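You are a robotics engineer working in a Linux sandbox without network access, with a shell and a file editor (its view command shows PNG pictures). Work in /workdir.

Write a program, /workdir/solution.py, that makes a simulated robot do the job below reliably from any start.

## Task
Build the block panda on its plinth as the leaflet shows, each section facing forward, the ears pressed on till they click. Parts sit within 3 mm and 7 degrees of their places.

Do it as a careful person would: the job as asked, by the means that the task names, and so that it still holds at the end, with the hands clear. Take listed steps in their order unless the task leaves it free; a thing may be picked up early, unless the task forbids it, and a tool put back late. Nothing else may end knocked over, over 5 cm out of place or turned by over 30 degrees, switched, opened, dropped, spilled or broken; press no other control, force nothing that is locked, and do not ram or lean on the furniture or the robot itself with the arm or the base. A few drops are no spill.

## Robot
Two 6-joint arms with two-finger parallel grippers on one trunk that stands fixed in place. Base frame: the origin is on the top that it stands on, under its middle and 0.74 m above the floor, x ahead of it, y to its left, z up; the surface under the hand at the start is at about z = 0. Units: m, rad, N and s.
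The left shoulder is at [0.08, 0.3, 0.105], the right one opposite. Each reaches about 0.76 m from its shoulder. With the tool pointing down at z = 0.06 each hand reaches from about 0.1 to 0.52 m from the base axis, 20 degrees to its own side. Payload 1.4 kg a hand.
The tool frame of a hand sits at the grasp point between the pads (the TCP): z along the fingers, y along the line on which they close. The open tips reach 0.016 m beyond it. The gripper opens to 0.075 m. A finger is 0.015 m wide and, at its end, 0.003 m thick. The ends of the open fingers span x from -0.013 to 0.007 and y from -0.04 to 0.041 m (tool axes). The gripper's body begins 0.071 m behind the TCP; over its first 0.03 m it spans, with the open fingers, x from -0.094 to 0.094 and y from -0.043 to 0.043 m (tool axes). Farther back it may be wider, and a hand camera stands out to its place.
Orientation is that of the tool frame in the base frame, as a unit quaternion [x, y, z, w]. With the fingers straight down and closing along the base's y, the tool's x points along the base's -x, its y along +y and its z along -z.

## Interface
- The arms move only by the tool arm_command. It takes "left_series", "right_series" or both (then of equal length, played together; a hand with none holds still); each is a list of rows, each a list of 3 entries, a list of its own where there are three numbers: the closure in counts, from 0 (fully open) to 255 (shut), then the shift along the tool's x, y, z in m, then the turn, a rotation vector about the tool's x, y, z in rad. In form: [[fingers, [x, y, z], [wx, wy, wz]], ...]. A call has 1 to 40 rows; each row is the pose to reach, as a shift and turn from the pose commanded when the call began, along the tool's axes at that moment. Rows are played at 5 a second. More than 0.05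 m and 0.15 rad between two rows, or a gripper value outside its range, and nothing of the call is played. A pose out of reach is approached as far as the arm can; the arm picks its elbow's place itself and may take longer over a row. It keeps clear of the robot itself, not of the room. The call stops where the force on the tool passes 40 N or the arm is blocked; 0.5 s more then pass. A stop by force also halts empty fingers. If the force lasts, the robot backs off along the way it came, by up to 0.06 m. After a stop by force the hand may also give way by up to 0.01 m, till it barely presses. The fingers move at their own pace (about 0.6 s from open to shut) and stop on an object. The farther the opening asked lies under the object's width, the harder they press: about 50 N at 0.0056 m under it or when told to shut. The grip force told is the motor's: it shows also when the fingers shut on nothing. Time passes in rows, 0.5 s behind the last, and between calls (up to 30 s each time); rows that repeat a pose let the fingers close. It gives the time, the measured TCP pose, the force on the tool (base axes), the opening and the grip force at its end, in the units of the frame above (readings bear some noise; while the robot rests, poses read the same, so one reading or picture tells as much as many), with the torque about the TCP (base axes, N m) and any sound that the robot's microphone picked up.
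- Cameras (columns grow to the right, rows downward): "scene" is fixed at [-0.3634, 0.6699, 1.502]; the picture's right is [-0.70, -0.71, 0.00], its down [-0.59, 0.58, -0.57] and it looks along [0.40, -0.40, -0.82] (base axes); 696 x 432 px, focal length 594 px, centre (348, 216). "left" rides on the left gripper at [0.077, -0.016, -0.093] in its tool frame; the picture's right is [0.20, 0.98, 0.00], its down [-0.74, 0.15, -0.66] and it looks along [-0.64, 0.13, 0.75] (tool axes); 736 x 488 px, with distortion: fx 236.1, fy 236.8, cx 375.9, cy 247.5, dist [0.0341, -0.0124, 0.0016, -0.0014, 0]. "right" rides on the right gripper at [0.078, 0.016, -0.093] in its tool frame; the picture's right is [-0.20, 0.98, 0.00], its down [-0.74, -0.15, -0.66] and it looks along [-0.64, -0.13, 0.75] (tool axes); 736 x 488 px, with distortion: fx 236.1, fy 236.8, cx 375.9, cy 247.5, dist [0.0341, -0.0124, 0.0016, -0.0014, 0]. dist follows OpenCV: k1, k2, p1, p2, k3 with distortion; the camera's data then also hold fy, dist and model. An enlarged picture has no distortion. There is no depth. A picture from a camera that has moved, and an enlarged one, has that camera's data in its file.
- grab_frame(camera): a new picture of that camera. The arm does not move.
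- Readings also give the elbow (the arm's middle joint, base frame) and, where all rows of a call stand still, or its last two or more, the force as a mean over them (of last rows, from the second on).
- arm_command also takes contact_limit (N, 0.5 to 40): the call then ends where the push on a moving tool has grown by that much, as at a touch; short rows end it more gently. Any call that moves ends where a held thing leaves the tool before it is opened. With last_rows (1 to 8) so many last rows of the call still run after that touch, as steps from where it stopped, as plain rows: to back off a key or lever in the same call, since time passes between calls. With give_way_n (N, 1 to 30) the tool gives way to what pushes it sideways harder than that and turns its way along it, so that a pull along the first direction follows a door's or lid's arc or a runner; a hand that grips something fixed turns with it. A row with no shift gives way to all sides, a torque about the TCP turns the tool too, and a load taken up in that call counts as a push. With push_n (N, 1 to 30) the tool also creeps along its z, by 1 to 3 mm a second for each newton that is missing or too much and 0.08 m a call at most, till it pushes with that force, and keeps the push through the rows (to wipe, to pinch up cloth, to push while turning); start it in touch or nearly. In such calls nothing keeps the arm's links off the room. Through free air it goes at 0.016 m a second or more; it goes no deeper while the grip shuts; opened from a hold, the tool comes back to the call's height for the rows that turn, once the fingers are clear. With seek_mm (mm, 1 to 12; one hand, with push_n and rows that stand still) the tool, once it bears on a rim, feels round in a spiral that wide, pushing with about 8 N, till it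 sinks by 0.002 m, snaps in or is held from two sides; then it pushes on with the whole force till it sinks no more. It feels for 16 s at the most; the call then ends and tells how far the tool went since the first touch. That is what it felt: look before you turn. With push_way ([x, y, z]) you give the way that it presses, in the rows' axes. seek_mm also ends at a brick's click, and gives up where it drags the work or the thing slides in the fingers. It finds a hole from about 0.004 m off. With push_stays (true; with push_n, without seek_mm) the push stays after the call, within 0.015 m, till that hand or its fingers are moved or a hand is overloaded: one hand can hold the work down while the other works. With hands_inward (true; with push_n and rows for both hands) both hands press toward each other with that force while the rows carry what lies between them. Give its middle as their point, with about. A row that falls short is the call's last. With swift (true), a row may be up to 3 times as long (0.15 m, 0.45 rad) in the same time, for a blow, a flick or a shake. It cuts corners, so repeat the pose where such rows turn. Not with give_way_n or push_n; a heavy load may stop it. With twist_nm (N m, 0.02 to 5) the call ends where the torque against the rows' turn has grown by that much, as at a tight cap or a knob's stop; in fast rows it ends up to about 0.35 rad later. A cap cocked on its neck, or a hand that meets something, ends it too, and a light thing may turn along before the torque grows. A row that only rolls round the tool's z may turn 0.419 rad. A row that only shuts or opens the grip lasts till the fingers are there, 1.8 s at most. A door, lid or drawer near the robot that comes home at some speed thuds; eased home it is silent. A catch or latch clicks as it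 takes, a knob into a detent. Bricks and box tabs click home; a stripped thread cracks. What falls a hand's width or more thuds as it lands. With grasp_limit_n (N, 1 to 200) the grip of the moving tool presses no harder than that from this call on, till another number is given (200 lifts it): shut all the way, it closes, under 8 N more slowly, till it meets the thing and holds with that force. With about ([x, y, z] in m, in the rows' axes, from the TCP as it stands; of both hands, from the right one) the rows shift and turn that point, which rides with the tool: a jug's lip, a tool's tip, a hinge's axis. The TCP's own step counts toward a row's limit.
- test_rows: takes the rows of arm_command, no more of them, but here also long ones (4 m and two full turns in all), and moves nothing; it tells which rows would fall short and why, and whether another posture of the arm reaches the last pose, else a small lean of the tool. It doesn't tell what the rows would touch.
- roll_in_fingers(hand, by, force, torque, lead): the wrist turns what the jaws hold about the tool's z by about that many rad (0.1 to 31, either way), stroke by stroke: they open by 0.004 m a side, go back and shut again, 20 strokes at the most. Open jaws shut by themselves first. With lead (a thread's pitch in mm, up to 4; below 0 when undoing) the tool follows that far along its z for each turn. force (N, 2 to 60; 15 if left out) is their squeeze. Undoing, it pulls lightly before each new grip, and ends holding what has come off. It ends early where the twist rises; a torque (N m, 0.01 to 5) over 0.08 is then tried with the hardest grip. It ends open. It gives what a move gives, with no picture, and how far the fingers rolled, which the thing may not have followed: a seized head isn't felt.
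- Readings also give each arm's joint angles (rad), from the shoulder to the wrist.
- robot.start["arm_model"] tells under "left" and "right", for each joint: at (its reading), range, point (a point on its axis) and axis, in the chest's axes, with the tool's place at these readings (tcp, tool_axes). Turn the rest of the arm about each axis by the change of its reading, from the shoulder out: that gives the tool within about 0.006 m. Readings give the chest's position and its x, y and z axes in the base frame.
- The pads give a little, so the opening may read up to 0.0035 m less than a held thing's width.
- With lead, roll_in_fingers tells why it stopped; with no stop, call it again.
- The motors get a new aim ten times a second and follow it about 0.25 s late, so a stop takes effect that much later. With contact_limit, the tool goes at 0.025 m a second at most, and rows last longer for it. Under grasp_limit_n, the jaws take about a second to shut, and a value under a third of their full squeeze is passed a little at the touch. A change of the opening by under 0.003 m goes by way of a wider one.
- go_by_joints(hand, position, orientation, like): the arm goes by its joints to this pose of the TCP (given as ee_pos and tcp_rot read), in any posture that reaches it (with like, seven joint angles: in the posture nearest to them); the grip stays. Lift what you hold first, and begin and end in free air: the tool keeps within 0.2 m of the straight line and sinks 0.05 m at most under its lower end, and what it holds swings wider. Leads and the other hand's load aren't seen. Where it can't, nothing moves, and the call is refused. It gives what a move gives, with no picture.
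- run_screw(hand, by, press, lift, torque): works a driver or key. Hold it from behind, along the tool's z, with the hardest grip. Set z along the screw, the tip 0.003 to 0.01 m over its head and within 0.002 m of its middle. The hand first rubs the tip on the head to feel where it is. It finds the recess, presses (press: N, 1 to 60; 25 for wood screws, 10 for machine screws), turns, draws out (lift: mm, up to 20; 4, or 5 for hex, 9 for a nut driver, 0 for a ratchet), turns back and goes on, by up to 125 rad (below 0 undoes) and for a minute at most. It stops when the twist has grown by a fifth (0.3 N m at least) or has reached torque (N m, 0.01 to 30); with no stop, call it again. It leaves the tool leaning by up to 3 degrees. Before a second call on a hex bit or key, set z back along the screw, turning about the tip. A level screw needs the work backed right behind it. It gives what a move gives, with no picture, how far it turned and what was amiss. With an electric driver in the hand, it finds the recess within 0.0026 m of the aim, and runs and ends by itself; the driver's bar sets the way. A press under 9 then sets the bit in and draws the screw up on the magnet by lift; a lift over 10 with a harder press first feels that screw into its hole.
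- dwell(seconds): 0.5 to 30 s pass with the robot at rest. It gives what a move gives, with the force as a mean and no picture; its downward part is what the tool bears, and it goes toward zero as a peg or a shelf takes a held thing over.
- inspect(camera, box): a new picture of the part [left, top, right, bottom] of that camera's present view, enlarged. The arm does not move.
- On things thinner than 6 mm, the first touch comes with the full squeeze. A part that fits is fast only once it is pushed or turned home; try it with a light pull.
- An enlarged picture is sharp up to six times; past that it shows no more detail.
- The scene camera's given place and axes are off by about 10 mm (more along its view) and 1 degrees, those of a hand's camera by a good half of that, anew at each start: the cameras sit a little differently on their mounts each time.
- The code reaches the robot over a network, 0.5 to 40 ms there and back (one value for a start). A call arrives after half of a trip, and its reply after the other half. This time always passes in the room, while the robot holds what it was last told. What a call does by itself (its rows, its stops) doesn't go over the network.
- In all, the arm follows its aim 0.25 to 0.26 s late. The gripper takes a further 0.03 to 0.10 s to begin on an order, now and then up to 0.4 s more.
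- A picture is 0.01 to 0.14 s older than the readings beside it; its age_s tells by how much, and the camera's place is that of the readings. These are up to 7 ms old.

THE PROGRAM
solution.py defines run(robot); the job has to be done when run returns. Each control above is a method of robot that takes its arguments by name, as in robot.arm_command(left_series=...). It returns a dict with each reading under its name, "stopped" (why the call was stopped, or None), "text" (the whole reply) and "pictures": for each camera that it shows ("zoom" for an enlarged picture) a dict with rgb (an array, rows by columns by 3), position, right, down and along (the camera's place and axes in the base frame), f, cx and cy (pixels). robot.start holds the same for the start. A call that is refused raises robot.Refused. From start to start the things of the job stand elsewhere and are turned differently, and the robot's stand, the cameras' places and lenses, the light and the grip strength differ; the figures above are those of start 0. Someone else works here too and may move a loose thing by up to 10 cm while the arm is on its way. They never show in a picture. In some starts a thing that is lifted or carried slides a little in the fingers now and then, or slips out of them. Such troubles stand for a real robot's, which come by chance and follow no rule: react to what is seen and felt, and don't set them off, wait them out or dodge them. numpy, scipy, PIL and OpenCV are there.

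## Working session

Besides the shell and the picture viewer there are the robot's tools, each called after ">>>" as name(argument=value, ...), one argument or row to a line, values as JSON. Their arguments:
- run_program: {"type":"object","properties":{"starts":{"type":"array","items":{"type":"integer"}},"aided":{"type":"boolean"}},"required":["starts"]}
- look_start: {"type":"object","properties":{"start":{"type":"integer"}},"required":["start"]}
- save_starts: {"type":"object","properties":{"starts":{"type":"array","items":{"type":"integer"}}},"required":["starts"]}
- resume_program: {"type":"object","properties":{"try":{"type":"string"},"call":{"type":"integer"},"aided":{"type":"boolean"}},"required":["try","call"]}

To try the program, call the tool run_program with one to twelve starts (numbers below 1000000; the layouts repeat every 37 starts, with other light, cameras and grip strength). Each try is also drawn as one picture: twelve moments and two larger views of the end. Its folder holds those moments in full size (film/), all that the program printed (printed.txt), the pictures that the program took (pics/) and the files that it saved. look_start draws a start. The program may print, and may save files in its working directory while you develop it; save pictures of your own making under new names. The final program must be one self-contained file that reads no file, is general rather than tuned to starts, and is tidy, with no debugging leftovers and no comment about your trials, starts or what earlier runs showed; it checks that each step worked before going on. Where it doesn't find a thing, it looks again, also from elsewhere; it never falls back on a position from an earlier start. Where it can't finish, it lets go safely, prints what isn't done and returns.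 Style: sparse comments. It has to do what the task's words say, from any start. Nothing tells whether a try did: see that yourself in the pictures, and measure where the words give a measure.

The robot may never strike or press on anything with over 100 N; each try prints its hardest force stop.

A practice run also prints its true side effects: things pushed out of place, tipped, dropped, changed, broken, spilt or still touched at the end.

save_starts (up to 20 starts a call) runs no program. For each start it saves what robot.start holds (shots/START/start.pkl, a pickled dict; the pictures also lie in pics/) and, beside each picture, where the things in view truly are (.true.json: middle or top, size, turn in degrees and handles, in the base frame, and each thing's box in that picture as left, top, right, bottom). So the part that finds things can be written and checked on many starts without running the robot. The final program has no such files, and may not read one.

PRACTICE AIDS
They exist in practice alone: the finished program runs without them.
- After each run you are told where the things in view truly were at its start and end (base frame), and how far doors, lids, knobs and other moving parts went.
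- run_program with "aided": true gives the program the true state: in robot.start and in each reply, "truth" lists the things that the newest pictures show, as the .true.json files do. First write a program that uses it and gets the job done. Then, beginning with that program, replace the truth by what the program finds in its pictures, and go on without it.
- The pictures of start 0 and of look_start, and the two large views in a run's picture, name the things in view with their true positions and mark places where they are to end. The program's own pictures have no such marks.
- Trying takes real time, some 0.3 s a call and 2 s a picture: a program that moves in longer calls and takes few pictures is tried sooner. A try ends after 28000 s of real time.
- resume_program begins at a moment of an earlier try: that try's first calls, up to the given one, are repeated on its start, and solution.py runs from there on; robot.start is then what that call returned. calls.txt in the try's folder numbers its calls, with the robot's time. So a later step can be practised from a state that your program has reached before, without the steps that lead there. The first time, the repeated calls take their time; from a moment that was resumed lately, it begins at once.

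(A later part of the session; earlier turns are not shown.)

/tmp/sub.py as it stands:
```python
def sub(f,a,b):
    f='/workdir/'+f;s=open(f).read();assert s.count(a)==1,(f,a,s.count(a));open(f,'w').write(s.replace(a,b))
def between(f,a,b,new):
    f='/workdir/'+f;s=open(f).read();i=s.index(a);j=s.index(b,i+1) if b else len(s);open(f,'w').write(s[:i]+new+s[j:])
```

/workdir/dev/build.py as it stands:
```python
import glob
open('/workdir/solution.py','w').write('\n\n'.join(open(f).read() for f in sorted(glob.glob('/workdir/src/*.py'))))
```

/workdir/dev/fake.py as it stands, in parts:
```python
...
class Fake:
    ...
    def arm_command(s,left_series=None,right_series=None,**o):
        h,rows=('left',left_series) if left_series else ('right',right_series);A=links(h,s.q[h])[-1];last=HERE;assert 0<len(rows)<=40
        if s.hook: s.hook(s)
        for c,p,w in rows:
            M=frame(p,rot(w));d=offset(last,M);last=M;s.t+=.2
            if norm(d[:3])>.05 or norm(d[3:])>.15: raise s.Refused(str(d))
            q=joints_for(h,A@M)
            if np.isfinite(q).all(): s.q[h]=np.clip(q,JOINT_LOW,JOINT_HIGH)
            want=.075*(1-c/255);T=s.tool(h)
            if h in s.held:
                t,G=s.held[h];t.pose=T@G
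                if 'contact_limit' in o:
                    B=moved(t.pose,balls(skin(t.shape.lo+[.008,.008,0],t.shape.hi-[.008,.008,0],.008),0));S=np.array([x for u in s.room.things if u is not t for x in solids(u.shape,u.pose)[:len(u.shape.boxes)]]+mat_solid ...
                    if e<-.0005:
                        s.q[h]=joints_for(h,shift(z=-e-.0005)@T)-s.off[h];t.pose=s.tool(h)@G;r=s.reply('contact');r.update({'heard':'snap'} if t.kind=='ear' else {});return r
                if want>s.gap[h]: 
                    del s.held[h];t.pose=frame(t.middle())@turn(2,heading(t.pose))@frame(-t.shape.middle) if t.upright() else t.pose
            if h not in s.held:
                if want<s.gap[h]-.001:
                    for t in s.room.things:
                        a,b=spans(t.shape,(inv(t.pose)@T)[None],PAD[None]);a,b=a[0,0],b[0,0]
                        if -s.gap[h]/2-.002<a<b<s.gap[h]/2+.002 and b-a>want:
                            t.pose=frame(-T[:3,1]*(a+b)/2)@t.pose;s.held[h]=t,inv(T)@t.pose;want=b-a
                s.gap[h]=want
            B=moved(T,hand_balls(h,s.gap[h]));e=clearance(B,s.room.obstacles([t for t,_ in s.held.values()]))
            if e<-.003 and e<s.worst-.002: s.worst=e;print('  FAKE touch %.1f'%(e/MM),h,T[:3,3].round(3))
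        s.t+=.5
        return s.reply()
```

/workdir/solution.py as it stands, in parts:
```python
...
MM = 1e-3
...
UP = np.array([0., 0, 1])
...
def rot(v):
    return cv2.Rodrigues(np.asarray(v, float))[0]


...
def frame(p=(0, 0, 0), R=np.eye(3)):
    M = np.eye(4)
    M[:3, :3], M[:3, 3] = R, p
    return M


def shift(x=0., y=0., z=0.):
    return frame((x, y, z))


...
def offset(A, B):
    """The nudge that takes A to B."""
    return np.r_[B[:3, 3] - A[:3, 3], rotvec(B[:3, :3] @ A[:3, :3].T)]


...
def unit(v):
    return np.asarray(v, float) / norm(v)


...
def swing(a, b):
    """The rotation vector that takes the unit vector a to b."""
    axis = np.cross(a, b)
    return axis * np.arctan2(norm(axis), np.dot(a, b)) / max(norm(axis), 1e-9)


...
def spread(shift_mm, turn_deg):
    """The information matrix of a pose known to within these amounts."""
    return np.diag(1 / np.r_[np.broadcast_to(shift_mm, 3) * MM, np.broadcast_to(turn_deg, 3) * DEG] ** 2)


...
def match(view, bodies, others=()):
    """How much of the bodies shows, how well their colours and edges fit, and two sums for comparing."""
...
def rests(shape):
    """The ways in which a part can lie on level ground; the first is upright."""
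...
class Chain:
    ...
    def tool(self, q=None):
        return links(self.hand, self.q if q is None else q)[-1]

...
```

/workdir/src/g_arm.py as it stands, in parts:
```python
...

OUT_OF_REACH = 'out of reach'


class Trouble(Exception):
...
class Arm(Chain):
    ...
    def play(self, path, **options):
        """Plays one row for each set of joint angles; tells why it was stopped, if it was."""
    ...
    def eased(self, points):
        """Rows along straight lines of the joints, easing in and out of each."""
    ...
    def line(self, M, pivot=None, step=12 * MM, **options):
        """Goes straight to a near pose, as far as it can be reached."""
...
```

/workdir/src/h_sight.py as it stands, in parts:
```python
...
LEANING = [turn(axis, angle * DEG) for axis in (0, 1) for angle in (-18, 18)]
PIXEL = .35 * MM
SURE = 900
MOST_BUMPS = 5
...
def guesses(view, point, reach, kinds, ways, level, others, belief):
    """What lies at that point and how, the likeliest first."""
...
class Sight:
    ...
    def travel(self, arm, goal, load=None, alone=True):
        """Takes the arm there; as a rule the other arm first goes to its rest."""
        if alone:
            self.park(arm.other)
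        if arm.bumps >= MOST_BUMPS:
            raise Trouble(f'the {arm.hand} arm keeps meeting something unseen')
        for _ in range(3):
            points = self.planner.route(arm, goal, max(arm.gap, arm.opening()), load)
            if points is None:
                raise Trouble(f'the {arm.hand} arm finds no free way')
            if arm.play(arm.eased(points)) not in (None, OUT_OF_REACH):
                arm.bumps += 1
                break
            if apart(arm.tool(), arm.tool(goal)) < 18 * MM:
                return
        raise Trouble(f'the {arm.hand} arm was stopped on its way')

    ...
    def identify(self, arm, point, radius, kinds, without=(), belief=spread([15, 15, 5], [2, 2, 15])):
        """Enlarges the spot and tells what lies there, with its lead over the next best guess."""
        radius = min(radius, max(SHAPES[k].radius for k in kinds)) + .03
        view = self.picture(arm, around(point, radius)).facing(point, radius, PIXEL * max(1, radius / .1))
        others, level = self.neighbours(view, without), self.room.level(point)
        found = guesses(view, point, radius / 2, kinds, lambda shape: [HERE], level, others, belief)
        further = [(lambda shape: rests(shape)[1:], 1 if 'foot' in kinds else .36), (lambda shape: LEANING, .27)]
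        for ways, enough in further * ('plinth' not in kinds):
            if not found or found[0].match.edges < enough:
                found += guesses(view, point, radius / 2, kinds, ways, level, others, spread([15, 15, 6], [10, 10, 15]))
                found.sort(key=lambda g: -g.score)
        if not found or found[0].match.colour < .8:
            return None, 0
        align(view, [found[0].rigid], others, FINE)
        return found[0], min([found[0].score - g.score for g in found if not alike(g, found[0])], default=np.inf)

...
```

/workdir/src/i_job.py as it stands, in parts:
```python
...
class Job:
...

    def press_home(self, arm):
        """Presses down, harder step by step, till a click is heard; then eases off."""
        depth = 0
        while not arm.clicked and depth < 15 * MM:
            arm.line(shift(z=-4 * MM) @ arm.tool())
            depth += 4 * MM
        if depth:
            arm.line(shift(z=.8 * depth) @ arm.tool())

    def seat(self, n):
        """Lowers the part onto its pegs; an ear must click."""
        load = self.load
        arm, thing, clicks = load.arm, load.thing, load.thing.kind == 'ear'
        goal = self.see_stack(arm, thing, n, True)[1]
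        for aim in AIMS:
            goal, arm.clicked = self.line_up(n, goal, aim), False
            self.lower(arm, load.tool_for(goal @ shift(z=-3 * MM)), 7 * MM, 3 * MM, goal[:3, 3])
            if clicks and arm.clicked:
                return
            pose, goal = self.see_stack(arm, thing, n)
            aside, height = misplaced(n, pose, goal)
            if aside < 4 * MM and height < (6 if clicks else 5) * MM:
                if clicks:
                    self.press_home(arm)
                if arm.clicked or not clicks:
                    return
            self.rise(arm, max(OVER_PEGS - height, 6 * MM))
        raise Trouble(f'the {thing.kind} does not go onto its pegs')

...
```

```bash
cd /workdir && for d in runs/028* runs/031* runs/032*; do echo "== $d"; grep -B2 -E "snap|click" $d/detail.txt | grep -E "play|see" | sed -E "s/\{'contact_limit': ([0-9]+)\}/L\1/; s/'heard': //" | cut -c1-135 | tail -6; done
```

```text
== runs/028_start45
 see 3.9s ear [-0.6 -1.1 11.6 -0.4 -0.2  0.4] own [-0.  0.  0.  0.]
  play r 6 L12 err [-0.6 -0.3  1.6  0.   0.2 -0.2] F [2. 2. 5.] gap 23.0  {'snap'}
 see 5.2s ear [ 0.7  0.9 11.4 -0.5 -0.9 -0.7] own [ 0.   0.4 -0.2 -0.2]
  play r 6 L12 err [ 0.2  0.9  2.5  0.  -0.3 -0.1] F [2. 1. 2.] gap 23.2  {'snap'}
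== runs/028_start47
 see 4.4s ear [-0.3  0.7 13.5 -0.1  0.3  0.2] own [-0.1  0.1  0.2  0.1]
  play l 7 L12 err [-1.2  0.9  3.6 -0.1 -0.6 -0.2] F [ 1. -2.  8.] gap 31.4  {'snap'}
 see 4.9s ear [-0.5  0.1 12.  -0.3  0.2  0.2] own [ 0.2 -0.1 -0.4 -0.2]
  play l 7 L12 err [-0.   0.6  2.7 -0.2 -0.4 -0.1] F [ 3. -1.  7.] gap 31.4  {'snap'}
== runs/028_start50
 see 4.4s ear [ 0.4  0.4 12.1  0.2  0.1 -0. ] own [0.4 0.2 0.1 0. ]
  play l 7 L12 err [-0.3 -0.4  1.3  0.1 -0.3 -0.1] F [-0. -0.  6.] gap 23.1  {'snap'}
 see 3.7s ear [ 0.3 -1.  12.8 -0.2  0.8  0. ] own [-0.1 -0.1  0.6  0. ]
  play l 7 L12 err [ 0.6 -1.4  2.5  0.  -0.4 -0.1] F [2. 0. 9.] gap 23.1  {'snap'}
== runs/028_start53
 see 3.8s ear [-0.4  0.3 12.9  0.   0.  -0.1] own [ 0.2 -0.1 -0.  -0.3]
  play l 7 L12 err [-0.3 -1.8  2.2 -0.1 -0.2 -0.2] F [2. 0. 9.] gap 31.3  {'snap'}
 see 4.0s ear [ 0.1  0.5 11.8 -0.3  0.4  0.4] own [-0.2 -0.1 -0.  -0.5]
  play l 6 L12 err [ 0.3  0.8  3.3 -0.2 -0.4  0.1] F [ 2. -1.  8.] gap 31.3  {'snap'}
== runs/031_start20
 see 6.1s ear [-0.   1.3 12.7  0.1 -0.7 -0. ] own [ 0.  -0.1  0.1 -0. ]
  play l 7 L12 err [-1.8 -0.   2.3 -0.4 -0.  -0.5] F [-1.  2.  2.] gap 23.2  {'snap'}
 see 4.0s ear [-0.6 -0.3 12.9 -0.2  0.2 -0.1] own [ 0.  -0.1 -0.   0.2]
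  play l 7 L12 err [-0.3 -0.   1.3  0.1 -0.1  0.1] F [-2.  6. -3.] gap 23.2  {'snap'}
== runs/031_start21
 see 3.4s ear [-0.3  0.2 12.6 -0.2  0.1  0.1] own [-0.   0.2 -0.   0.2]
  play l 7 L12 err [ 0.9 -0.9  3.2 -0.  -0.2  0.1] F [ 0. -4.  5.] gap 23.6  {'snap'}
 see 10.4s ear [-0.2  0.2 13.4 -0.2 -0.2 -0.8] own [-0.2 -0.4 -0.1 -0.2]
  play r 7 L12 err [-0.6  1.1  2.9  0.1  0.  -0. ] F [1. 1. 8.] gap 31.2  {'snap'}
== runs/031_start22
 see 3.8s ear [ 0.7 -0.6 14.2  0.   0.   0. ] own [0.1 0.3 0.  0.7]
  play l 7 L12 err [-0.4  0.6  2.5 -0.1  0.2  0.3] F [-2.  1.  4.] gap 23.4  {'snap'}
 see 5.3s ear [ 0.3 -0.3 12.1  0.1 -0.4  0. ] own [-0.1  0.1  0.   0.9]
  play r 7 L12 err [-0.3  1.5  3.2  0.7 -0.2  0.2] F [ 2. -1.  7.] gap 23.4  {'snap'}
== runs/031_start23
 see 5.3s ear [-0.5 -0.1 16.2  0.1  0.3  0.1] own [-0.  0. -0.  0.]
  play r 8 L12 err [0.3 1.1 1.4 0.4 0.2 0. ] F [2. 1. 4.] gap 23.4  {'snap'}
 see 4.9s ear [-0.1 -0.2 13.6  0.2 -0.1 -0.2] own [ 0.1  0.4 -0.2 -0.4]
  play r 7 L12 err [-0.6  0.7  2.8  0.6 -0.1 -0. ] F [3. 0. 6.] gap 23.4  {'snap'}
== runs/031_start24
 see 5.3s ear [ 0.3 -0.6 12.8 -0.1 -0.2 -0.3] own [0.3 0.2 0.  0.3]
  play l 7 L12 err [-0.5 -0.2  1.  -0.2 -0.2 -0.3] F [-3.  0.  4.] gap 23.3  {'snap'}
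 see 7.5s ear [-0.   1.2 12.4  0.2  0.2  0.3] own [-0.   0.   0.3  0.1]
  play l 7 L12 err [-0.2 -0.2  2.   0.2  0.   0.3] F [0. 1. 7.] gap 23.1  {'snap'}
== runs/031_start25
 see 4.9s ear [ 1.6 -0.5  0.7 -0.1 -0.6  0.4] own [-0.4  0.3 -0.  -0.5]
  play r 2  err [-0.   0.   3.3  0.3 -0.3 -0. ] F [2. 1. 5.] gap 23.0  {'snap'}
 see 5.7s ear [ 0.9 -0.6 14.1  0.1 -0.5  0.3] own [ 0.1  0.1  0.2 -0.2]
  play l 7 L12 err [ 0.4  0.5  3.  -0.3 -0.5 -0.1] F [ 2. -0.  8.] gap 31.7  {'snap'}
== runs/032_start74
 see 4.7s ear [ 0.1  0.1 14.1  0.2 -0.1 -0.2] own [ 0.4  0.4 -0.2 -0.4]
  play r 7 L12 err [ 0.6 -0.   2.   0.1 -0.4  0.1] F [-1.  1.  3.] gap 23.1  {'snap'}
 see 7.9s ear [-0.2  0.1 12.9  0.3 -0.3 -0. ] own [ 0.  -0.   0.2 -0. ]
  play l 7 L12 err [-0.9 -0.8  2.4 -0.   0.  -0.1] F [ 1. -2.  6.] gap 23.4  {'snap'}
== runs/032_start76
 see 6.0s ear [-0.4  0.3 13.1  0.1  0.1 -0. ] own [ 0.1 -0.1 -0.1 -0. ]
  play l 7 L12 err [ 1.1  0.   2.  -0.  -0.2  0.1] F [ 3. -1.  6.] gap 23.5  {'snap'}
 see 3.9s ear [-0.3  0.   0.6 -0.2 -0.1 -0.5] own [-0.  -0.1 -0.  -0. ]
  play l 2  err [-0.3  0.2  2.3 -0.2 -0.2  0. ] F [2. 0. 8.] gap 23.2  {'snap'}
== runs/032_start80
 see 3.5s ear [ 0.4  0.6 15.1  0.   0.1 -0. ] own [ 0. -0.  0. -0.]
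  play r 8 L12 err [-0.6  0.8  3.2  0.3 -0.1 -0.1] F [2. 1. 6.] gap 23.1  {'snap'}
 see 4.4s ear [ 0.5  0.2 12.5 -0.1 -0.1  0.1] own [ 0.1 -0.  -0.2 -0.4]
  play r 7 L12 err [ 0.1  0.6  2.4  0.3 -0.4  0.1] F [2. 1. 2.] gap 23.4  {'snap'}
== runs/032_start83
 see 5.9s ear [ 0.2 -0.  11.8 -0.1  0.1 -0. ] own [-0.  0. -0.  0.]
  play r 6 L12 err [ 0.4 -0.   2.6  0.6 -0.1  0. ] F [2. 2. 3.] gap 23.4  {'snap'}
 see 3.9s ear [-1.2 -0.2 12.5 -0.2 -0.8  0.2] own [-0.1 -0.2  0.1 -0.4]
  play r 7 L12 err [-0.6  1.1  1.5  0.2 -0.1  0.1] F [ 2. -0.  5.] gap 23.4  {'snap'}
== runs/032_start85
 see 3.9s ear [ 0.1  1.2 12.7  0.5 -0.6 -0. ] own [ 0.3  0.2 -0.1  0.2]
  play l 7 L12 err [ 0.3  0.7  1.6  0.  -0.2 -0. ] F [-3.  1.  3.] gap 23.2  {'snap'}
 see 3.9s ear [-0.9  0.2 13.4 -0.2 -0.3  0.2] own [ 0.1 -0.2  0.2  0.3]
  play r 7 L12 err [-0.4  1.3  2.9  0.3 -0.3  0.4] F [3. 1. 7.] gap 23.2  {'snap'}
== runs/032_start88
 see 4.6s ear [-0.4  0.7 10.6 -0.2  0.4  0. ] own [ 0.   0.2  0.  -0.4]
  play l 6 L12 err [ 0.2  0.8  2.1  0.1 -0.4  0.2] F [2. 0. 6.] gap 23.0  {'snap'}
 see 4.6s ear [ 1.1 -0.7 11.4  0.1  0.   0. ] own [ 0.1 -0.   0.1  0. ]
  play l 6 L12 err [-0.8 -0.1  4.3 -0.3 -0.5 -0.1] F [ 4. -2.  6.] gap 23.0  {'snap'}
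== runs/032_start89
 see 6.9s ear [-0.2 -1.1 15.3 -0.3  0.1 -0.3] own [ 0. -0. -0. -0.]
  play r 8 L12 err [ 1.3 -2.2  2.6  0.  -0.3 -0. ] F [1. 3. 5.] gap 23.2  {'snap'}
 see 7.4s ear [-0.6  0.4 13.   0.2 -0.3  0.2] own [ 0.1  0.1  0.1 -0.3]
  play l 7 L12 err [-0.9 -1.5  1.6 -0.4 -0.1 -0.5] F [2. 0. 6.] gap 31.3  {'snap'}
== runs/032_start91
 see 3.5s ear [ 0.7 -0.7 13.2 -0.1 -0.6 -0.2] own [ 0.  -0.2  0.1 -0.4]
  play r 7 L12 err [ 0.4  0.9  2.7  0.6 -0.1 -0. ] F [-2. -1.  2.] gap 23.4  {'snap'}
 see 4.2s ear [-0.2  0.1 12.4 -0.1  1.3 -0.4] own [-0.1 -0.   0.   0. ]
  play r 7 L12 err [ 0.9  0.4  2.8  0.5 -0.5 -0.2] F [2. 2. 8.] gap 23.4  {'snap'}
```

```bash
cd /workdir && cp -r src /tmp/src_c && python - <<'EOF'
exec(open('/workdir/dev/sub.py').read())
sub('src/h_sight.py',"""PIXEL = .35 * MM
""","""SLANTED = [frame(R=rot(swing(unit(up), UP))) for up in itertools.product((-1, 0, 1), (-1, 0, 1), (-1, 1)) if any(up[:2])]
PIXEL = .35 * MM
""")
sub('src/h_sight.py',"""        further = [(lambda shape: rests(shape)[1:], 1 if 'foot' in kinds else .36), (lambda shape: LEANING, .27)]
        for ways, enough in further * ('plinth' not in kinds):
            if not found or found[0].match.edges < enough:
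                found += guesses(view, point, radius / 2, kinds, ways, level, others, spread([15, 15, 6], [10, 10, 15]))
                found.sort(key=lambda g: -g.score)
""","""        further = [(lambda shape: rests(shape)[1:], 1 if 'foot' in kinds else .36, 10), (lambda shape: LEANING, .27, 10)]
        further += [(lambda shape: SLANTED, .25, 20)] * (not self.learning)
        for ways, enough, tilt in further * ('plinth' not in kinds):
            if not found or found[0].match.edges < enough:
                belief = spread([15, 15, 6], [tilt, tilt, 15])
                found += guesses(view, point, radius / 2, kinds, ways, level, others, belief)
                found.sort(key=lambda g: -g.score)
""")
sub('src/h_sight.py',"""            if arm.play(arm.eased(points)) not in (None, OUT_OF_REACH):
                arm.bumps += 1
                break
""","""            stopped = arm.play(arm.eased(points))
            if stopped not in (None, OUT_OF_REACH):
                arm.bumps += SLIPPED not in stopped
                break
""")
sub('src/g_arm.py',"""OUT_OF_REACH = 'out of reach'
""","""OUT_OF_REACH = 'out of reach'
SLIPPED = 'left the tool'
""")
sub('src/i_job.py','''    def press_home(self, arm):
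        """Presses down, harder step by step, till a click is heard; then eases off."""
        depth = 0
        while not arm.clicked and depth < 15 * MM:
            arm.line(shift(z=-4 * MM) @ arm.tool())
            depth += 4 * MM
''','''    def press_home(self, arm, way):
        """Goes that way to the side and presses down, harder step by step, till a click is heard; then eases off."""
        depth = 0
        while not arm.clicked and depth < 15 * MM:
            arm.line(shift(*way, -4 * MM) @ arm.tool())
            depth, way = depth + 4 * MM, way / 2
''')
sub('src/i_job.py',"self.press_home(arm)","self.press_home(arm, offset(pose, goal)[:2] * .7)")
EOF
python dev/build.py; awk 'length>120' solution.py; python - <<'EOF'
exec(open('/workdir/solution.py').read())
print(len(SLANTED),[M[2,:3].round(2).tolist() for M in SLANTED])
EOF
```

```text
SLANTED = [frame(R=rot(swing(unit(up), UP))) for up in itertools.product((-1, 0, 1), (-1, 0, 1), (-1, 1)) if any(up[:2])]
        further = [(lambda shape: rests(shape)[1:], 1 if 'foot' in kinds else .36, 10), (lambda shape: LEANING, .27, 10)]
16 [[-0.58, -0.58, -0.58], [-0.58, -0.58, 0.58], [-0.71, 0.0, -0.71], [-0.71, 0.0, 0.71], [-0.58, 0.58, -0.58], [-0.58, 0.58, 0.58], [0.0, -0.71, -0.71], [0.0, -0.71, 0.71], [0.0, 0.71, -0.71], [0.0, 0.71, 0.71], [0.58, -0.58, -0.58], [0.58, -0.58, 0.58], [0.71, 0.0, -0.71], [0.71, 0.0, 0.71], [0.58, 0.58, -0.58], [0.58, 0.58, 0.58]]
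```

```bash
cd /workdir && python - <<'EOF'
exec(open('/workdir/dev/sub.py').read())
sub('src/h_sight.py',"""SLANTED = [frame(R=rot(swing(unit(up), UP))) for up in itertools.product((-1, 0, 1), (-1, 0, 1), (-1, 1)) if any(up[:2])]
""","""SLANTED = [frame(R=rot(swing(unit(v), UP))) for v in itertools.product((-1, 0, 1), repeat=3) if v[2] and any(v[:2])]
""")
sub('src/h_sight.py',"""        further = [(lambda shape: rests(shape)[1:], 1 if 'foot' in kinds else .36, 10), (lambda shape: LEANING, .27, 10)]
        further += [(lambda shape: SLANTED, .25, 20)] * (not self.learning)
""","""        further = [(lambda shape: rests(shape)[1:], 1 if 'foot' in kinds else .36, 10)]
        further += [(lambda shape: LEANING, .27, 10)] + [(lambda shape: SLANTED, .25, 20)] * (not self.learning)
""")
EOF
python dev/build.py; awk 'length>120' solution.py; grep -n STATE runs/032_start74/detail.txt; cat dev/launch.py; head -3 runs/032_start74/calls.txt; ls runs/032_start74/*.pkl | head -30
```

```text
119:STATE call 83 built 1 t 158 158
151:STATE call 102 built 2 t 200 200
181:STATE call 120 built 3 t 236 236
212:STATE call 139 built 4 t 272 272
252:STATE call 162 built 5 t 318 318
283:STATE call 180 built 6 t 359 359
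304:STATE call 196 built 6 t 391 391
339:STATE call 219 built 7 t 438 438
372:STATE call 238 built 8 t 478 478
418:STATE call 280 built 8 t 505 505
447:STATE call 305 built 8 t 531 531
475:STATE call 328 built 8 t 560 560
518:STATE call 353 built 9 t 605 605
586:STATE call 397 built 9 t 708 708
827:STATE call 555 built 9 t 1084 1084
1034:STATE call 693 built 9 t 1409 1409
1056:STATE call 707 built 9 t 1427 1427
1086:STATE call 725 built 10 t 1465 1465
1120:STATE call 743 built 11 t 1516 1516
1151:STATE call 761 built 12 t 1557 1557
1172:STATE call 777 built 12 t 1589 1589
1203:STATE call 796 built 13 t 1633 1633
1234:STATE call 814 built 14 t 1677 1677
1263:STATE call 832 built 15 t 1717 1717
1309:STATE call 872 built 15 t 1749 1749
1335:STATE call 888 built 16 t 1785 1785
LAST=15;RESUME=None;exec(open('/workdir/dev/env.py').read());exec(open('/workdir/dev/x3.py').read())
1 2.6 s arm_command
2 4.6 s arm_command
3 4.6 s inspect
runs/032_start74/state102.pkl
runs/032_start74/state120.pkl
runs/032_start74/state139.pkl
runs/032_start74/state162.pkl
runs/032_start74/state180.pkl
runs/032_start74/state196.pkl
runs/032_start74/state219.pkl
runs/032_start74/state238.pkl
runs/032_start74/state280.pkl
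runs/032_start74/state305.pkl
runs/032_start74/state328.pkl
runs/032_start74/state353.pkl
runs/032_start74/state397.pkl
runs/032_start74/state555.pkl
runs/032_start74/state693.pkl
runs/032_start74/state707.pkl
runs/032_start74/state725.pkl
runs/032_start74/state743.pkl
runs/032_start74/state761.pkl
runs/032_start74/state777.pkl
runs/032_start74/state796.pkl
runs/032_start74/state814.pkl
runs/032_start74/state83.pkl
runs/032_start74/state832.pkl
runs/032_start74/state872.pkl
runs/032_start74/state888.pkl
```

```bash
cd /workdir && echo "LAST=9;RESUME='/workdir/runs/032_start74/state397.pkl';exec(open('/workdir/dev/env.py').read());exec(open('/workdir/dev/x3.py').read())" > solution.py; cat dev/env.py
```

```text
import glob,sys,pickle,os,time,json
os.environ["OPENBLAS_NUM_THREADS"]="1"
for _f in sorted(glob.glob('/workdir/src/*.py')): exec(compile(open(_f).read(),_f,'exec'),globals())
np.set_printoptions(precision=4,suppress=True,linewidth=170)
NAMES={'weighted plinth':'plinth','hip section':'hip','belly section':'belly','panda arm':'arm','panda leg':'leg','panda foot':'foot','shoulder section':'shoulder','panda scarf':'scarf','snout section':'snout','eye section':'eyes','head top':'head','panda ear':'ear'}
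def true_pose(t):
    k=NAMES[t['name']];s=SHAPES[k];M=frame(t['centre'])@turn(2,t['yaw']*DEG)
    hz=(s.lo[2]+s.hi[2]+(PEG_HEIGHT if len(s.pegs) else 0))/2
    return k,M@shift(-s.middle[0],-s.middle[1],-hz)
def pic_view(c):
    K=np.array([[c['f'],0,c['cx']],[0,c.get('fy',c['f']),c['cy']],[0,0,1]]);rgb=c['rgb']
    if 'dist' in c: rgb=cv2.undistort(rgb,K,np.array(c['dist']))
    return View(rgb,K,frame(c['position'],Rotation.from_matrix(np.c_[c['right'],c['down'],c['along']]).as_matrix()))
def overlay(view,bodies,fine=True,gam=.7,col=(255,0,255),mode='body'):
    d=Drawing(view,bodies,fine);g=d.group[d.face]
    if mode=='body': g=(d.body[d.face]+1)*64+d.colour[g]*2+(d.kind[g]==0)*(g>0)
    g=g.astype(np.uint16);e=cv2.dilate(g,np.ones((2,2)))!=cv2.erode(g,np.ones((2,2)))
    o=((view.rgb/255.)**gam*255).astype(np.uint8);o[e]=o[e]*.35+np.array(col)*.65;return o
def sheet(ims,n=4,path='/workdir/m.png',size=None):
    if size: ims=[cv2.resize(i,size,interpolation=cv2.INTER_AREA) for i in ims]
    ims=ims+[ims[0]*0]*(-len(ims)%n)
    cv2.imwrite(path,np.vstack([np.hstack(ims[i:i+n]) for i in range(0,len(ims),n)])[...,::-1])
def label(im,s,y=18):
    im=np.ascontiguousarray(im);cv2.putText(im,s,(4,y),0,.55,(0,0,0),3);cv2.putText(im,s,(4,y),0,.55,(255,255,0),1);return im
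def fmt(d): return np.r_[d[:3]/MM,d[3:]/DEG].round(2)
```

>>> resume_program(
  try="032_start74",
  call=397,
)

```text
start 74: the program ran to its end; ended at 839 s after 58 calls; force stops 0; side effects: none; picture: runs/033_start74/film.png
truly, at the start (base frame, m): weighted plinth middle [0.354, 0.019, 0.022], turned 14.0 degrees; hip section middle [0.101, 0.097, 0.017], turned -96.0 degrees; belly section middle [0.345, -0.139, 0.029], turned -12.0 degrees; panda arm middle [0.267, 0.282, 0.036], turned 93.0 degrees; panda leg middle [0.565, 0.295, 0.014], turned -108.0 degrees; panda foot middle [0.244, 0.171, 0.021], turned 111.0 degrees; panda arm middle [0.535, -0.269, 0.027], turned 33.0 degrees; panda leg middle [0.277, -0.214, 0.023], turned -73.0 degrees; panda foot middle [0.165, -0.28, 0.012], turned -6.0 degrees; shoulder section middle [0.424, 0.271, 0.026], turned 83.0 degrees; panda scarf middle [0.251, -0.345, 0.023], turned 21.0 degrees; snout section middle [0.35, 0.32, 0.026], turned -90.0 degrees; eye section middle [0.443, -0.246, 0.026], turned -173.0 degrees; head top middle [0.345, -0.31, 0.023], turned -90.0 degrees; panda ear middle [0.168, 0.201, 0.012], turned -175.0 degrees; panda ear middle [0.417, -0.35, 0.021], turned 179.0 degrees
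truly, at the end (base frame, m): weighted plinth middle [0.354, 0.019, 0.022], turned 14.0 degrees; hip section middle [0.346, 0.054, 0.042], turned -166.0 degrees; belly section middle [0.347, 0.05, 0.069], turned 15.0 degrees; panda arm middle [0.4, 0.059, 0.052], turned 14.0 degrees; panda leg middle [0.382, 0.003, 0.039], turned 14.0 degrees; panda foot middle [0.341, -0.025, 0.055], turned 15.0 degrees; panda arm middle [0.295, 0.032, 0.052], turned 14.0 degrees; panda leg middle [0.337, -0.009, 0.039], turned 14.0 degrees; panda foot middle [0.387, -0.013, 0.055], turned 15.0 degrees; shoulder section middle [0.346, 0.054, 0.096], turned -165.0 degrees; panda scarf middle [0.259, -0.481, 0.014], turned -121.0 degrees; snout section middle [0.342, 0.321, 0.026], turned -93.0 degrees; eye section middle [0.443, -0.246, 0.026], turned -173.0 degrees; head top middle [0.345, -0.31, 0.023], turned -90.0 degrees; panda ear middle [0.417, -0.35, 0.021], turned 179.0 degrees; green project board middle [0.345, 0.005, 0.007], turned -90.0 degrees
Step 9: the shoulder has slipped out of the fingers.
Traceback (most recent call last):
  File "<string>", line 51, in run
  File "/workdir/src/i_job.py", line 510, in run
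    job.build()
    ~~~~~~~~~^^
  File "/workdir/src/i_job.py", line 446, in build
    self.advance(n)
    ~~~~~~~~~~~~^^^
  File "<string>", line 41, in advance
KeyError: 'last'
real 203 calls 455
```

```bash
cd /workdir && cut -c1-200 runs/033_start74/detail.txt | head -90
```

```text
STATE call 397 built 9 t 708 708
  play r 10  err [ 0.6  0.5 -0.1  0.1 -0.   0. ] F [ 4. -1.  3.] gap 74.6  
travel 2.1s right [ 0.44 -0.3   0.26] [ 0.6  0.5 -0.1  0.1 -0.   0. ]
  play l 23  err [-1.8 -2.  -1.2 -0.1  0.2 -0.1] F [-2.  1.  1.] gap 74.6  
travel 5.8s left [0.49 0.18 0.17] [-1.8 -2.  -1.2 -0.1  0.2 -0.1]
 guess 1 0.2s  [0.39 0.28] [('shoulder', -17465, [0.88, 0.88, -0.07])]
 guess 2 1.4s tipped [0.39 0.28] [('shoulder', -15250, [0.79, 0.9, 0.06]), ('shoulder', -17524, [0.86, 0.86, -0.09])]
 guess 3 1.0s tipped [0.39 0.28] [('shoulder', -13125, [0.9, 0.95, 0.1]), ('shoulder', -17123, [0.87, 0.87, -0.07])]
 guess 4 3.0s tipped [0.39 0.28] [('shoulder', -13311, [0.81, 0.88, 0.1]), ('shoulder', -15580, [0.76, 0.84, 0.12])]
  play l 21  err [ 1.4  0.7  0.7  0.3 -0.1 -0.3] F [-0.  0. -2.] gap 74.6  
travel 6.1s left [0.41 0.24 0.18] [ 1.4  0.7  0.7  0.3 -0.1 -0.3]
 guess 6 0.3s  [0.38 0.27] [('shoulder', -54683, [1.03, 0.85, -0.14])]
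 guess 7 1.5s tipped [0.38 0.27] [('shoulder', -53704, [0.96, 0.9, -0.15]), ('shoulder', -54232, [0.93, 0.9, -0.17])]
 guess 8 1.1s tipped [0.38 0.27] [('shoulder', -52133, [0.95, 0.92, -0.04]), ('shoulder', -52314, [1.03, 0.84, -0.04])]
 guess 9 3.2s tipped [0.38 0.27] [('shoulder', -43328, [1.02, 0.95, 0.24]), ('shoulder', -50737, [1.01, 0.89, -0.02])]
  play l 19  err [-1.  -1.3  0.5 -0.   0.   0.7] F [ 3. -1.  3.] gap 74.6  
travel 6.2s left [0.24 0.25 0.13] [-1.  -1.3  0.5 -0.   0.   0.7]
 guess 11 0.3s  [0.39 0.28] [('shoulder', -52392, [0.72, 0.87, -0.11])]
 guess 12 1.5s tipped [0.39 0.28] [('shoulder', -48716, [0.78, 0.95, -0.04]), ('shoulder', -49730, [0.72, 0.9, 0.0])]
 guess 13 1.1s tipped [0.39 0.28] [('shoulder', -51851, [1.01, 0.86, -0.09]), ('shoulder', -52094, [0.75, 0.88, -0.11])]
 guess 14 2.9s tipped [0.39 0.28] [('shoulder', -39885, [0.97, 0.92, 0.38]), ('shoulder', -46317, [0.92, 0.88, 0.26])]
ADMIT shoulder [0.384 0.276 0.034] 6432 TIPPED
PLAN 4.0s ('shoulder', 'left', False, 2, 44, 'tilt', 20, 32)
  play l 11  err [ 0.5 -0.9  0.8 -0.2 -0.2 -0.5] F [-4.  0. -1.] gap 49.7  
travel 7.4s left [0.41 0.28 0.09] [ 0.5 -0.9  0.8 -0.2 -0.2 -0.5]
  refit 16 1.7s shoulder [1.02 0.98 0.41] [-0.2 -1.3 -3.7 -3.3  0.7 -2.5]
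  play l 3 {'contact_limit': 20} err [0.2 0.1 1.  0.3 0.  0.3] F [-2. -1.  1.] gap 49.7  
  play l 7 {'contact_limit': 12} err [-0.8 -0.1 -2.3 -0.1  0.1 -0. ] F [ 1. -0.  1.] gap 49.7  
  play l 2 {'contact_limit': 12} err [ 1.2  0.3  0.3  0.1 -0.1 -0.1] F [-2. -0. -1.] gap 49.7  
  play l 3  err [-1.6  0.8  0.6 -0.2  0.3  0.1] F [ 2. -0.  2.] gap 41.1  
  play l 4  err [ 3.  -1.6 -3.1  0.  -0.2 -0.3] F [ 0.  1. -3.] gap 41.1  
  refit 17 2.2s shoulder [1.01 0.94 0.25] [-2.5 -3.3 -0.7 -5.4  8.3 -0.5]
  refit 18 9.7s shoulder [1.01 0.95 0.31] [-2.5 -4.  -1.  -6.1  8.2 -1. ]
 grip [ -2.46   0.97   4.73 -11.11  -3.91  -3.74]
  play l 21  err [-1.9 -0.1  1.8 -0.1  0.5 -0. ] F [ 2. -2.  0.] gap 40.8  
travel 16.3s left [0.34 0.2  0.07] [-1.9 -0.1  1.8 -0.1  0.5 -0. ]
  refit 19 0.5s shoulder [1.   0.95 0.45] [-0.  -0.1 -0.2 -0.1  0.  -0. ]
  play l 3 {'contact_limit': 20} err [-0.4 -0.1 -0.5 -0.2 -0.1  0. ] F [-0.  0. -0.] gap 40.8  
  play l 7 {'contact_limit': 12} err [-0.4  1.3  3.1  0.1 -0.3  0.1] F [-1. -0.  8.] gap 40.8  
  play l 3  err [ 0.6 -0.6 -1.4  0.3 -0.2 -0.1] F [-2.  2. -1.] gap 47.8  
  play l 4  err [ 0.2 -0.2 -1.8 -0.   0.1 -0.2] F [ 1.  1. -2.] gap 47.8  
  refit 20 0.7s shoulder [1.03 0.93 0.48] [-0.5 -1.6  1.   0.4  0.6  0.2]
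  play l 19  err [-0.1 -0.4  1.5 -0.  -0.2  0.3] F [2. 0. 2.] gap 74.9  
travel 3.2s left [0.33 0.22 0.15] [-0.1 -0.4  1.5 -0.  -0.2  0.3]
 guess 21 0.4s  [0.34 0.2 ] [('shoulder', -14845, [1.02, 0.97, 0.61])]
 guess 22 1.9s tipped [0.34 0.2 ] [('shoulder', -27150, [1.02, 0.94, 0.16]), ('shoulder', -30938, [1.02, 0.9, 0.16])]
ADMIT shoulder [0.339 0.198 0.021] 12306 
second look shoulder 0
STATE call 426 built 9 t 791 791
PLAN 0.1s ('shoulder', 'left', True, 0, 40, 'tilt', 24, 22)
  play l 16  err [ 0.   1.  -0.3 -0.1  0.1 -0.5] F [1. 0. 1.] gap 48.9  
travel 3.0s left [0.33 0.2  0.07] [ 0.   1.  -0.3 -0.1  0.1 -0.5]
  refit 25 0.6s shoulder [1.04 0.96 0.51] [ 0.8  1.7 -0.6 -0.1  0.2 -0. ]
  play l 2 {'contact_limit': 20} err [-1.  -0.1 -0.1  0.   0.1  0.1] F [-0.  1.  0.] gap 48.9  
  play l 6 {'contact_limit': 12} err [ 0.3  0.1 -0.3 -0.   0.   0.4] F [-0. -1.  1.] gap 48.9  
  play l 3  err [ 0.1  0.3 -0.  -0.   0.  -0. ] F [-1.  0. -0.] gap 39.8  
  play l 4  err [ 0.6 -1.2 -0.5  0.   0.  -0.2] F [ 0. -0. -1.] gap 0.0  
TROUBLE the shoulder has slipped out of the fingers
  play l 4  err [-0.   0.  -0.3  0.   0.  -0. ] F [ 1. -0.  0.] gap 0.0 STOP stopped in row 1 (left hand): the held thing left the tool; the comman 
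  play l 12  err [-1.6 -1.2 -0.5 -0.   0.2 -0.3] F [-1.  3. -2.] gap 74.6  
travel 2.1s left [ 0.31 -0.01  0.16] [-1.6 -1.2 -0.5 -0.   0.2 -0.3]
  refit 26 1.2s plinth [0.98 0.99 0.45] [ 3.5  0.1  0.  -0.4 -0.7  0.9]
 guess 28 0.3s  [0.33 0.2 ] [('shoulder', -34362, [1.02, 0.97, 0.5])]
ADMIT shoulder [0.34  0.199 0.022] 1000000 
STATE call 438 built 9 t 809 809
PLAN 0.1s ('shoulder', 'left', True, 0, 40, 'tilt', -1, -1)
  play l 13  err [ 0.7  1.6  1.7  0.1 -0.3  0. ] F [-1.  2.  2.] gap 48.6  
travel 3.5s left [0.34 0.2  0.07] [ 0.7  1.6  1.7  0.1 -0.3  0. ]
  refit 30 0.9s shoulder [1.04 0.97 0.46] [-2.1  0.1 -2.7  0.2  0.4 -0.5]
  play l 3 {'contact_limit': 20} err [-0.8  0.2 -0.9  0.   0.1  0. ] F [-0.  0. -0.] gap 48.6  
  play l 7 {'contact_limit': 12} err [ 0.6 -0.2  0.8 -0.  -0.   0. ] F [0. 1. 1.] gap 48.6  
  play l 3  err [ 0.2 -0.5 -0.6  0.   0.   0.1] F [0. 0. 1.] gap 39.8  
  play l 4  err [ 0.9  0.7 -1.  -0.  -0.   0.1] F [-1.  0. -2.] gap 39.8  
  refit 31 0.5s shoulder [0.99 0.97 0.47] [ 0.9  0.1  1.2  0.2 -0.2 -0.1]
 grip [-0.25  0.1  -0.33 -0.18 -0.22  0.13]
  play l 11  err [-0.  -0.8  1.9 -0.2 -0.4 -0.4] F [-4.  2. -2.] gap 39.8  
travel 5.3s left [0.34 0.06 0.13] [-0.  -0.8  1.9 -0.2 -0.4 -0.4]
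  refit 32 1.0s plinth [0.71 0.99 0.37] [-2.2  1.  -1.7  0.   0.1 -0.4]
  refit 33 0.8s shoulder [1.   0.98 0.43] [-0. -0. -0.  0. -0.  0.]
 see 3.7s shoulder [ 1.2 -2.2 27.6 -0.4 -0.4 -0. ] own [ 0.3 -0.   0.   0. ]
  play l 3 {'contact_limit': 20} err [-0.5 -0.1 -1.3 -0.   0.2  0.4] F [-5.  4. -3.] gap 39.8  
  refit 34 0.9s plinth [0.71 0.99 0.36] [-0.2 -0.2 -0.2  0.2  0.2  0. ]
  refit 35 0.6s shoulder [1.   0.98 0.45] [ 0.  -0.   0.2  0.1 -0.2  0. ]
 see 3.2s shoulder [-0.2  0.2 12.4 -0.1  0.1  0.2] own [0.2 0.  0.  0.2]
  play l 7 {'contact_limit': 12} err [ 0.   0.1  2.8  0.  -0.2  0.1] F [ 3. -3.  8.] gap 39.8  
  refit 36 0.7s plinth [0.72 0.99 0.35] [-0.1 -0.4 -0.4  0.  -0.2 -0.1]
  refit 37 0.6s shoulder [1.   0.97 0.43] [-0.  -0.   0.1  0.  -0.2  0.1]
 see 3.2s shoulder [ 0.   0.3  0.2 -0.  -0.1  0.1] own [0.3 0.2 0.  0.4]
  play l 3  err [-0.2  0.2 -1.7  0.3  0.4 -0. ] F [-2.  1. -1.] gap 50.7  
  play l 5  err [-0.   0.6 -0.  -0.2 -0.3 -0.1] F [-2.  2. -2.] gap 50.7  
```

```bash
cd /workdir && cp solution.py /tmp/x.py; python dev/build.py && cp solution.py /tmp/sol_d.py && cp dev/launch.py solution.py
```

```text
(no output)
```

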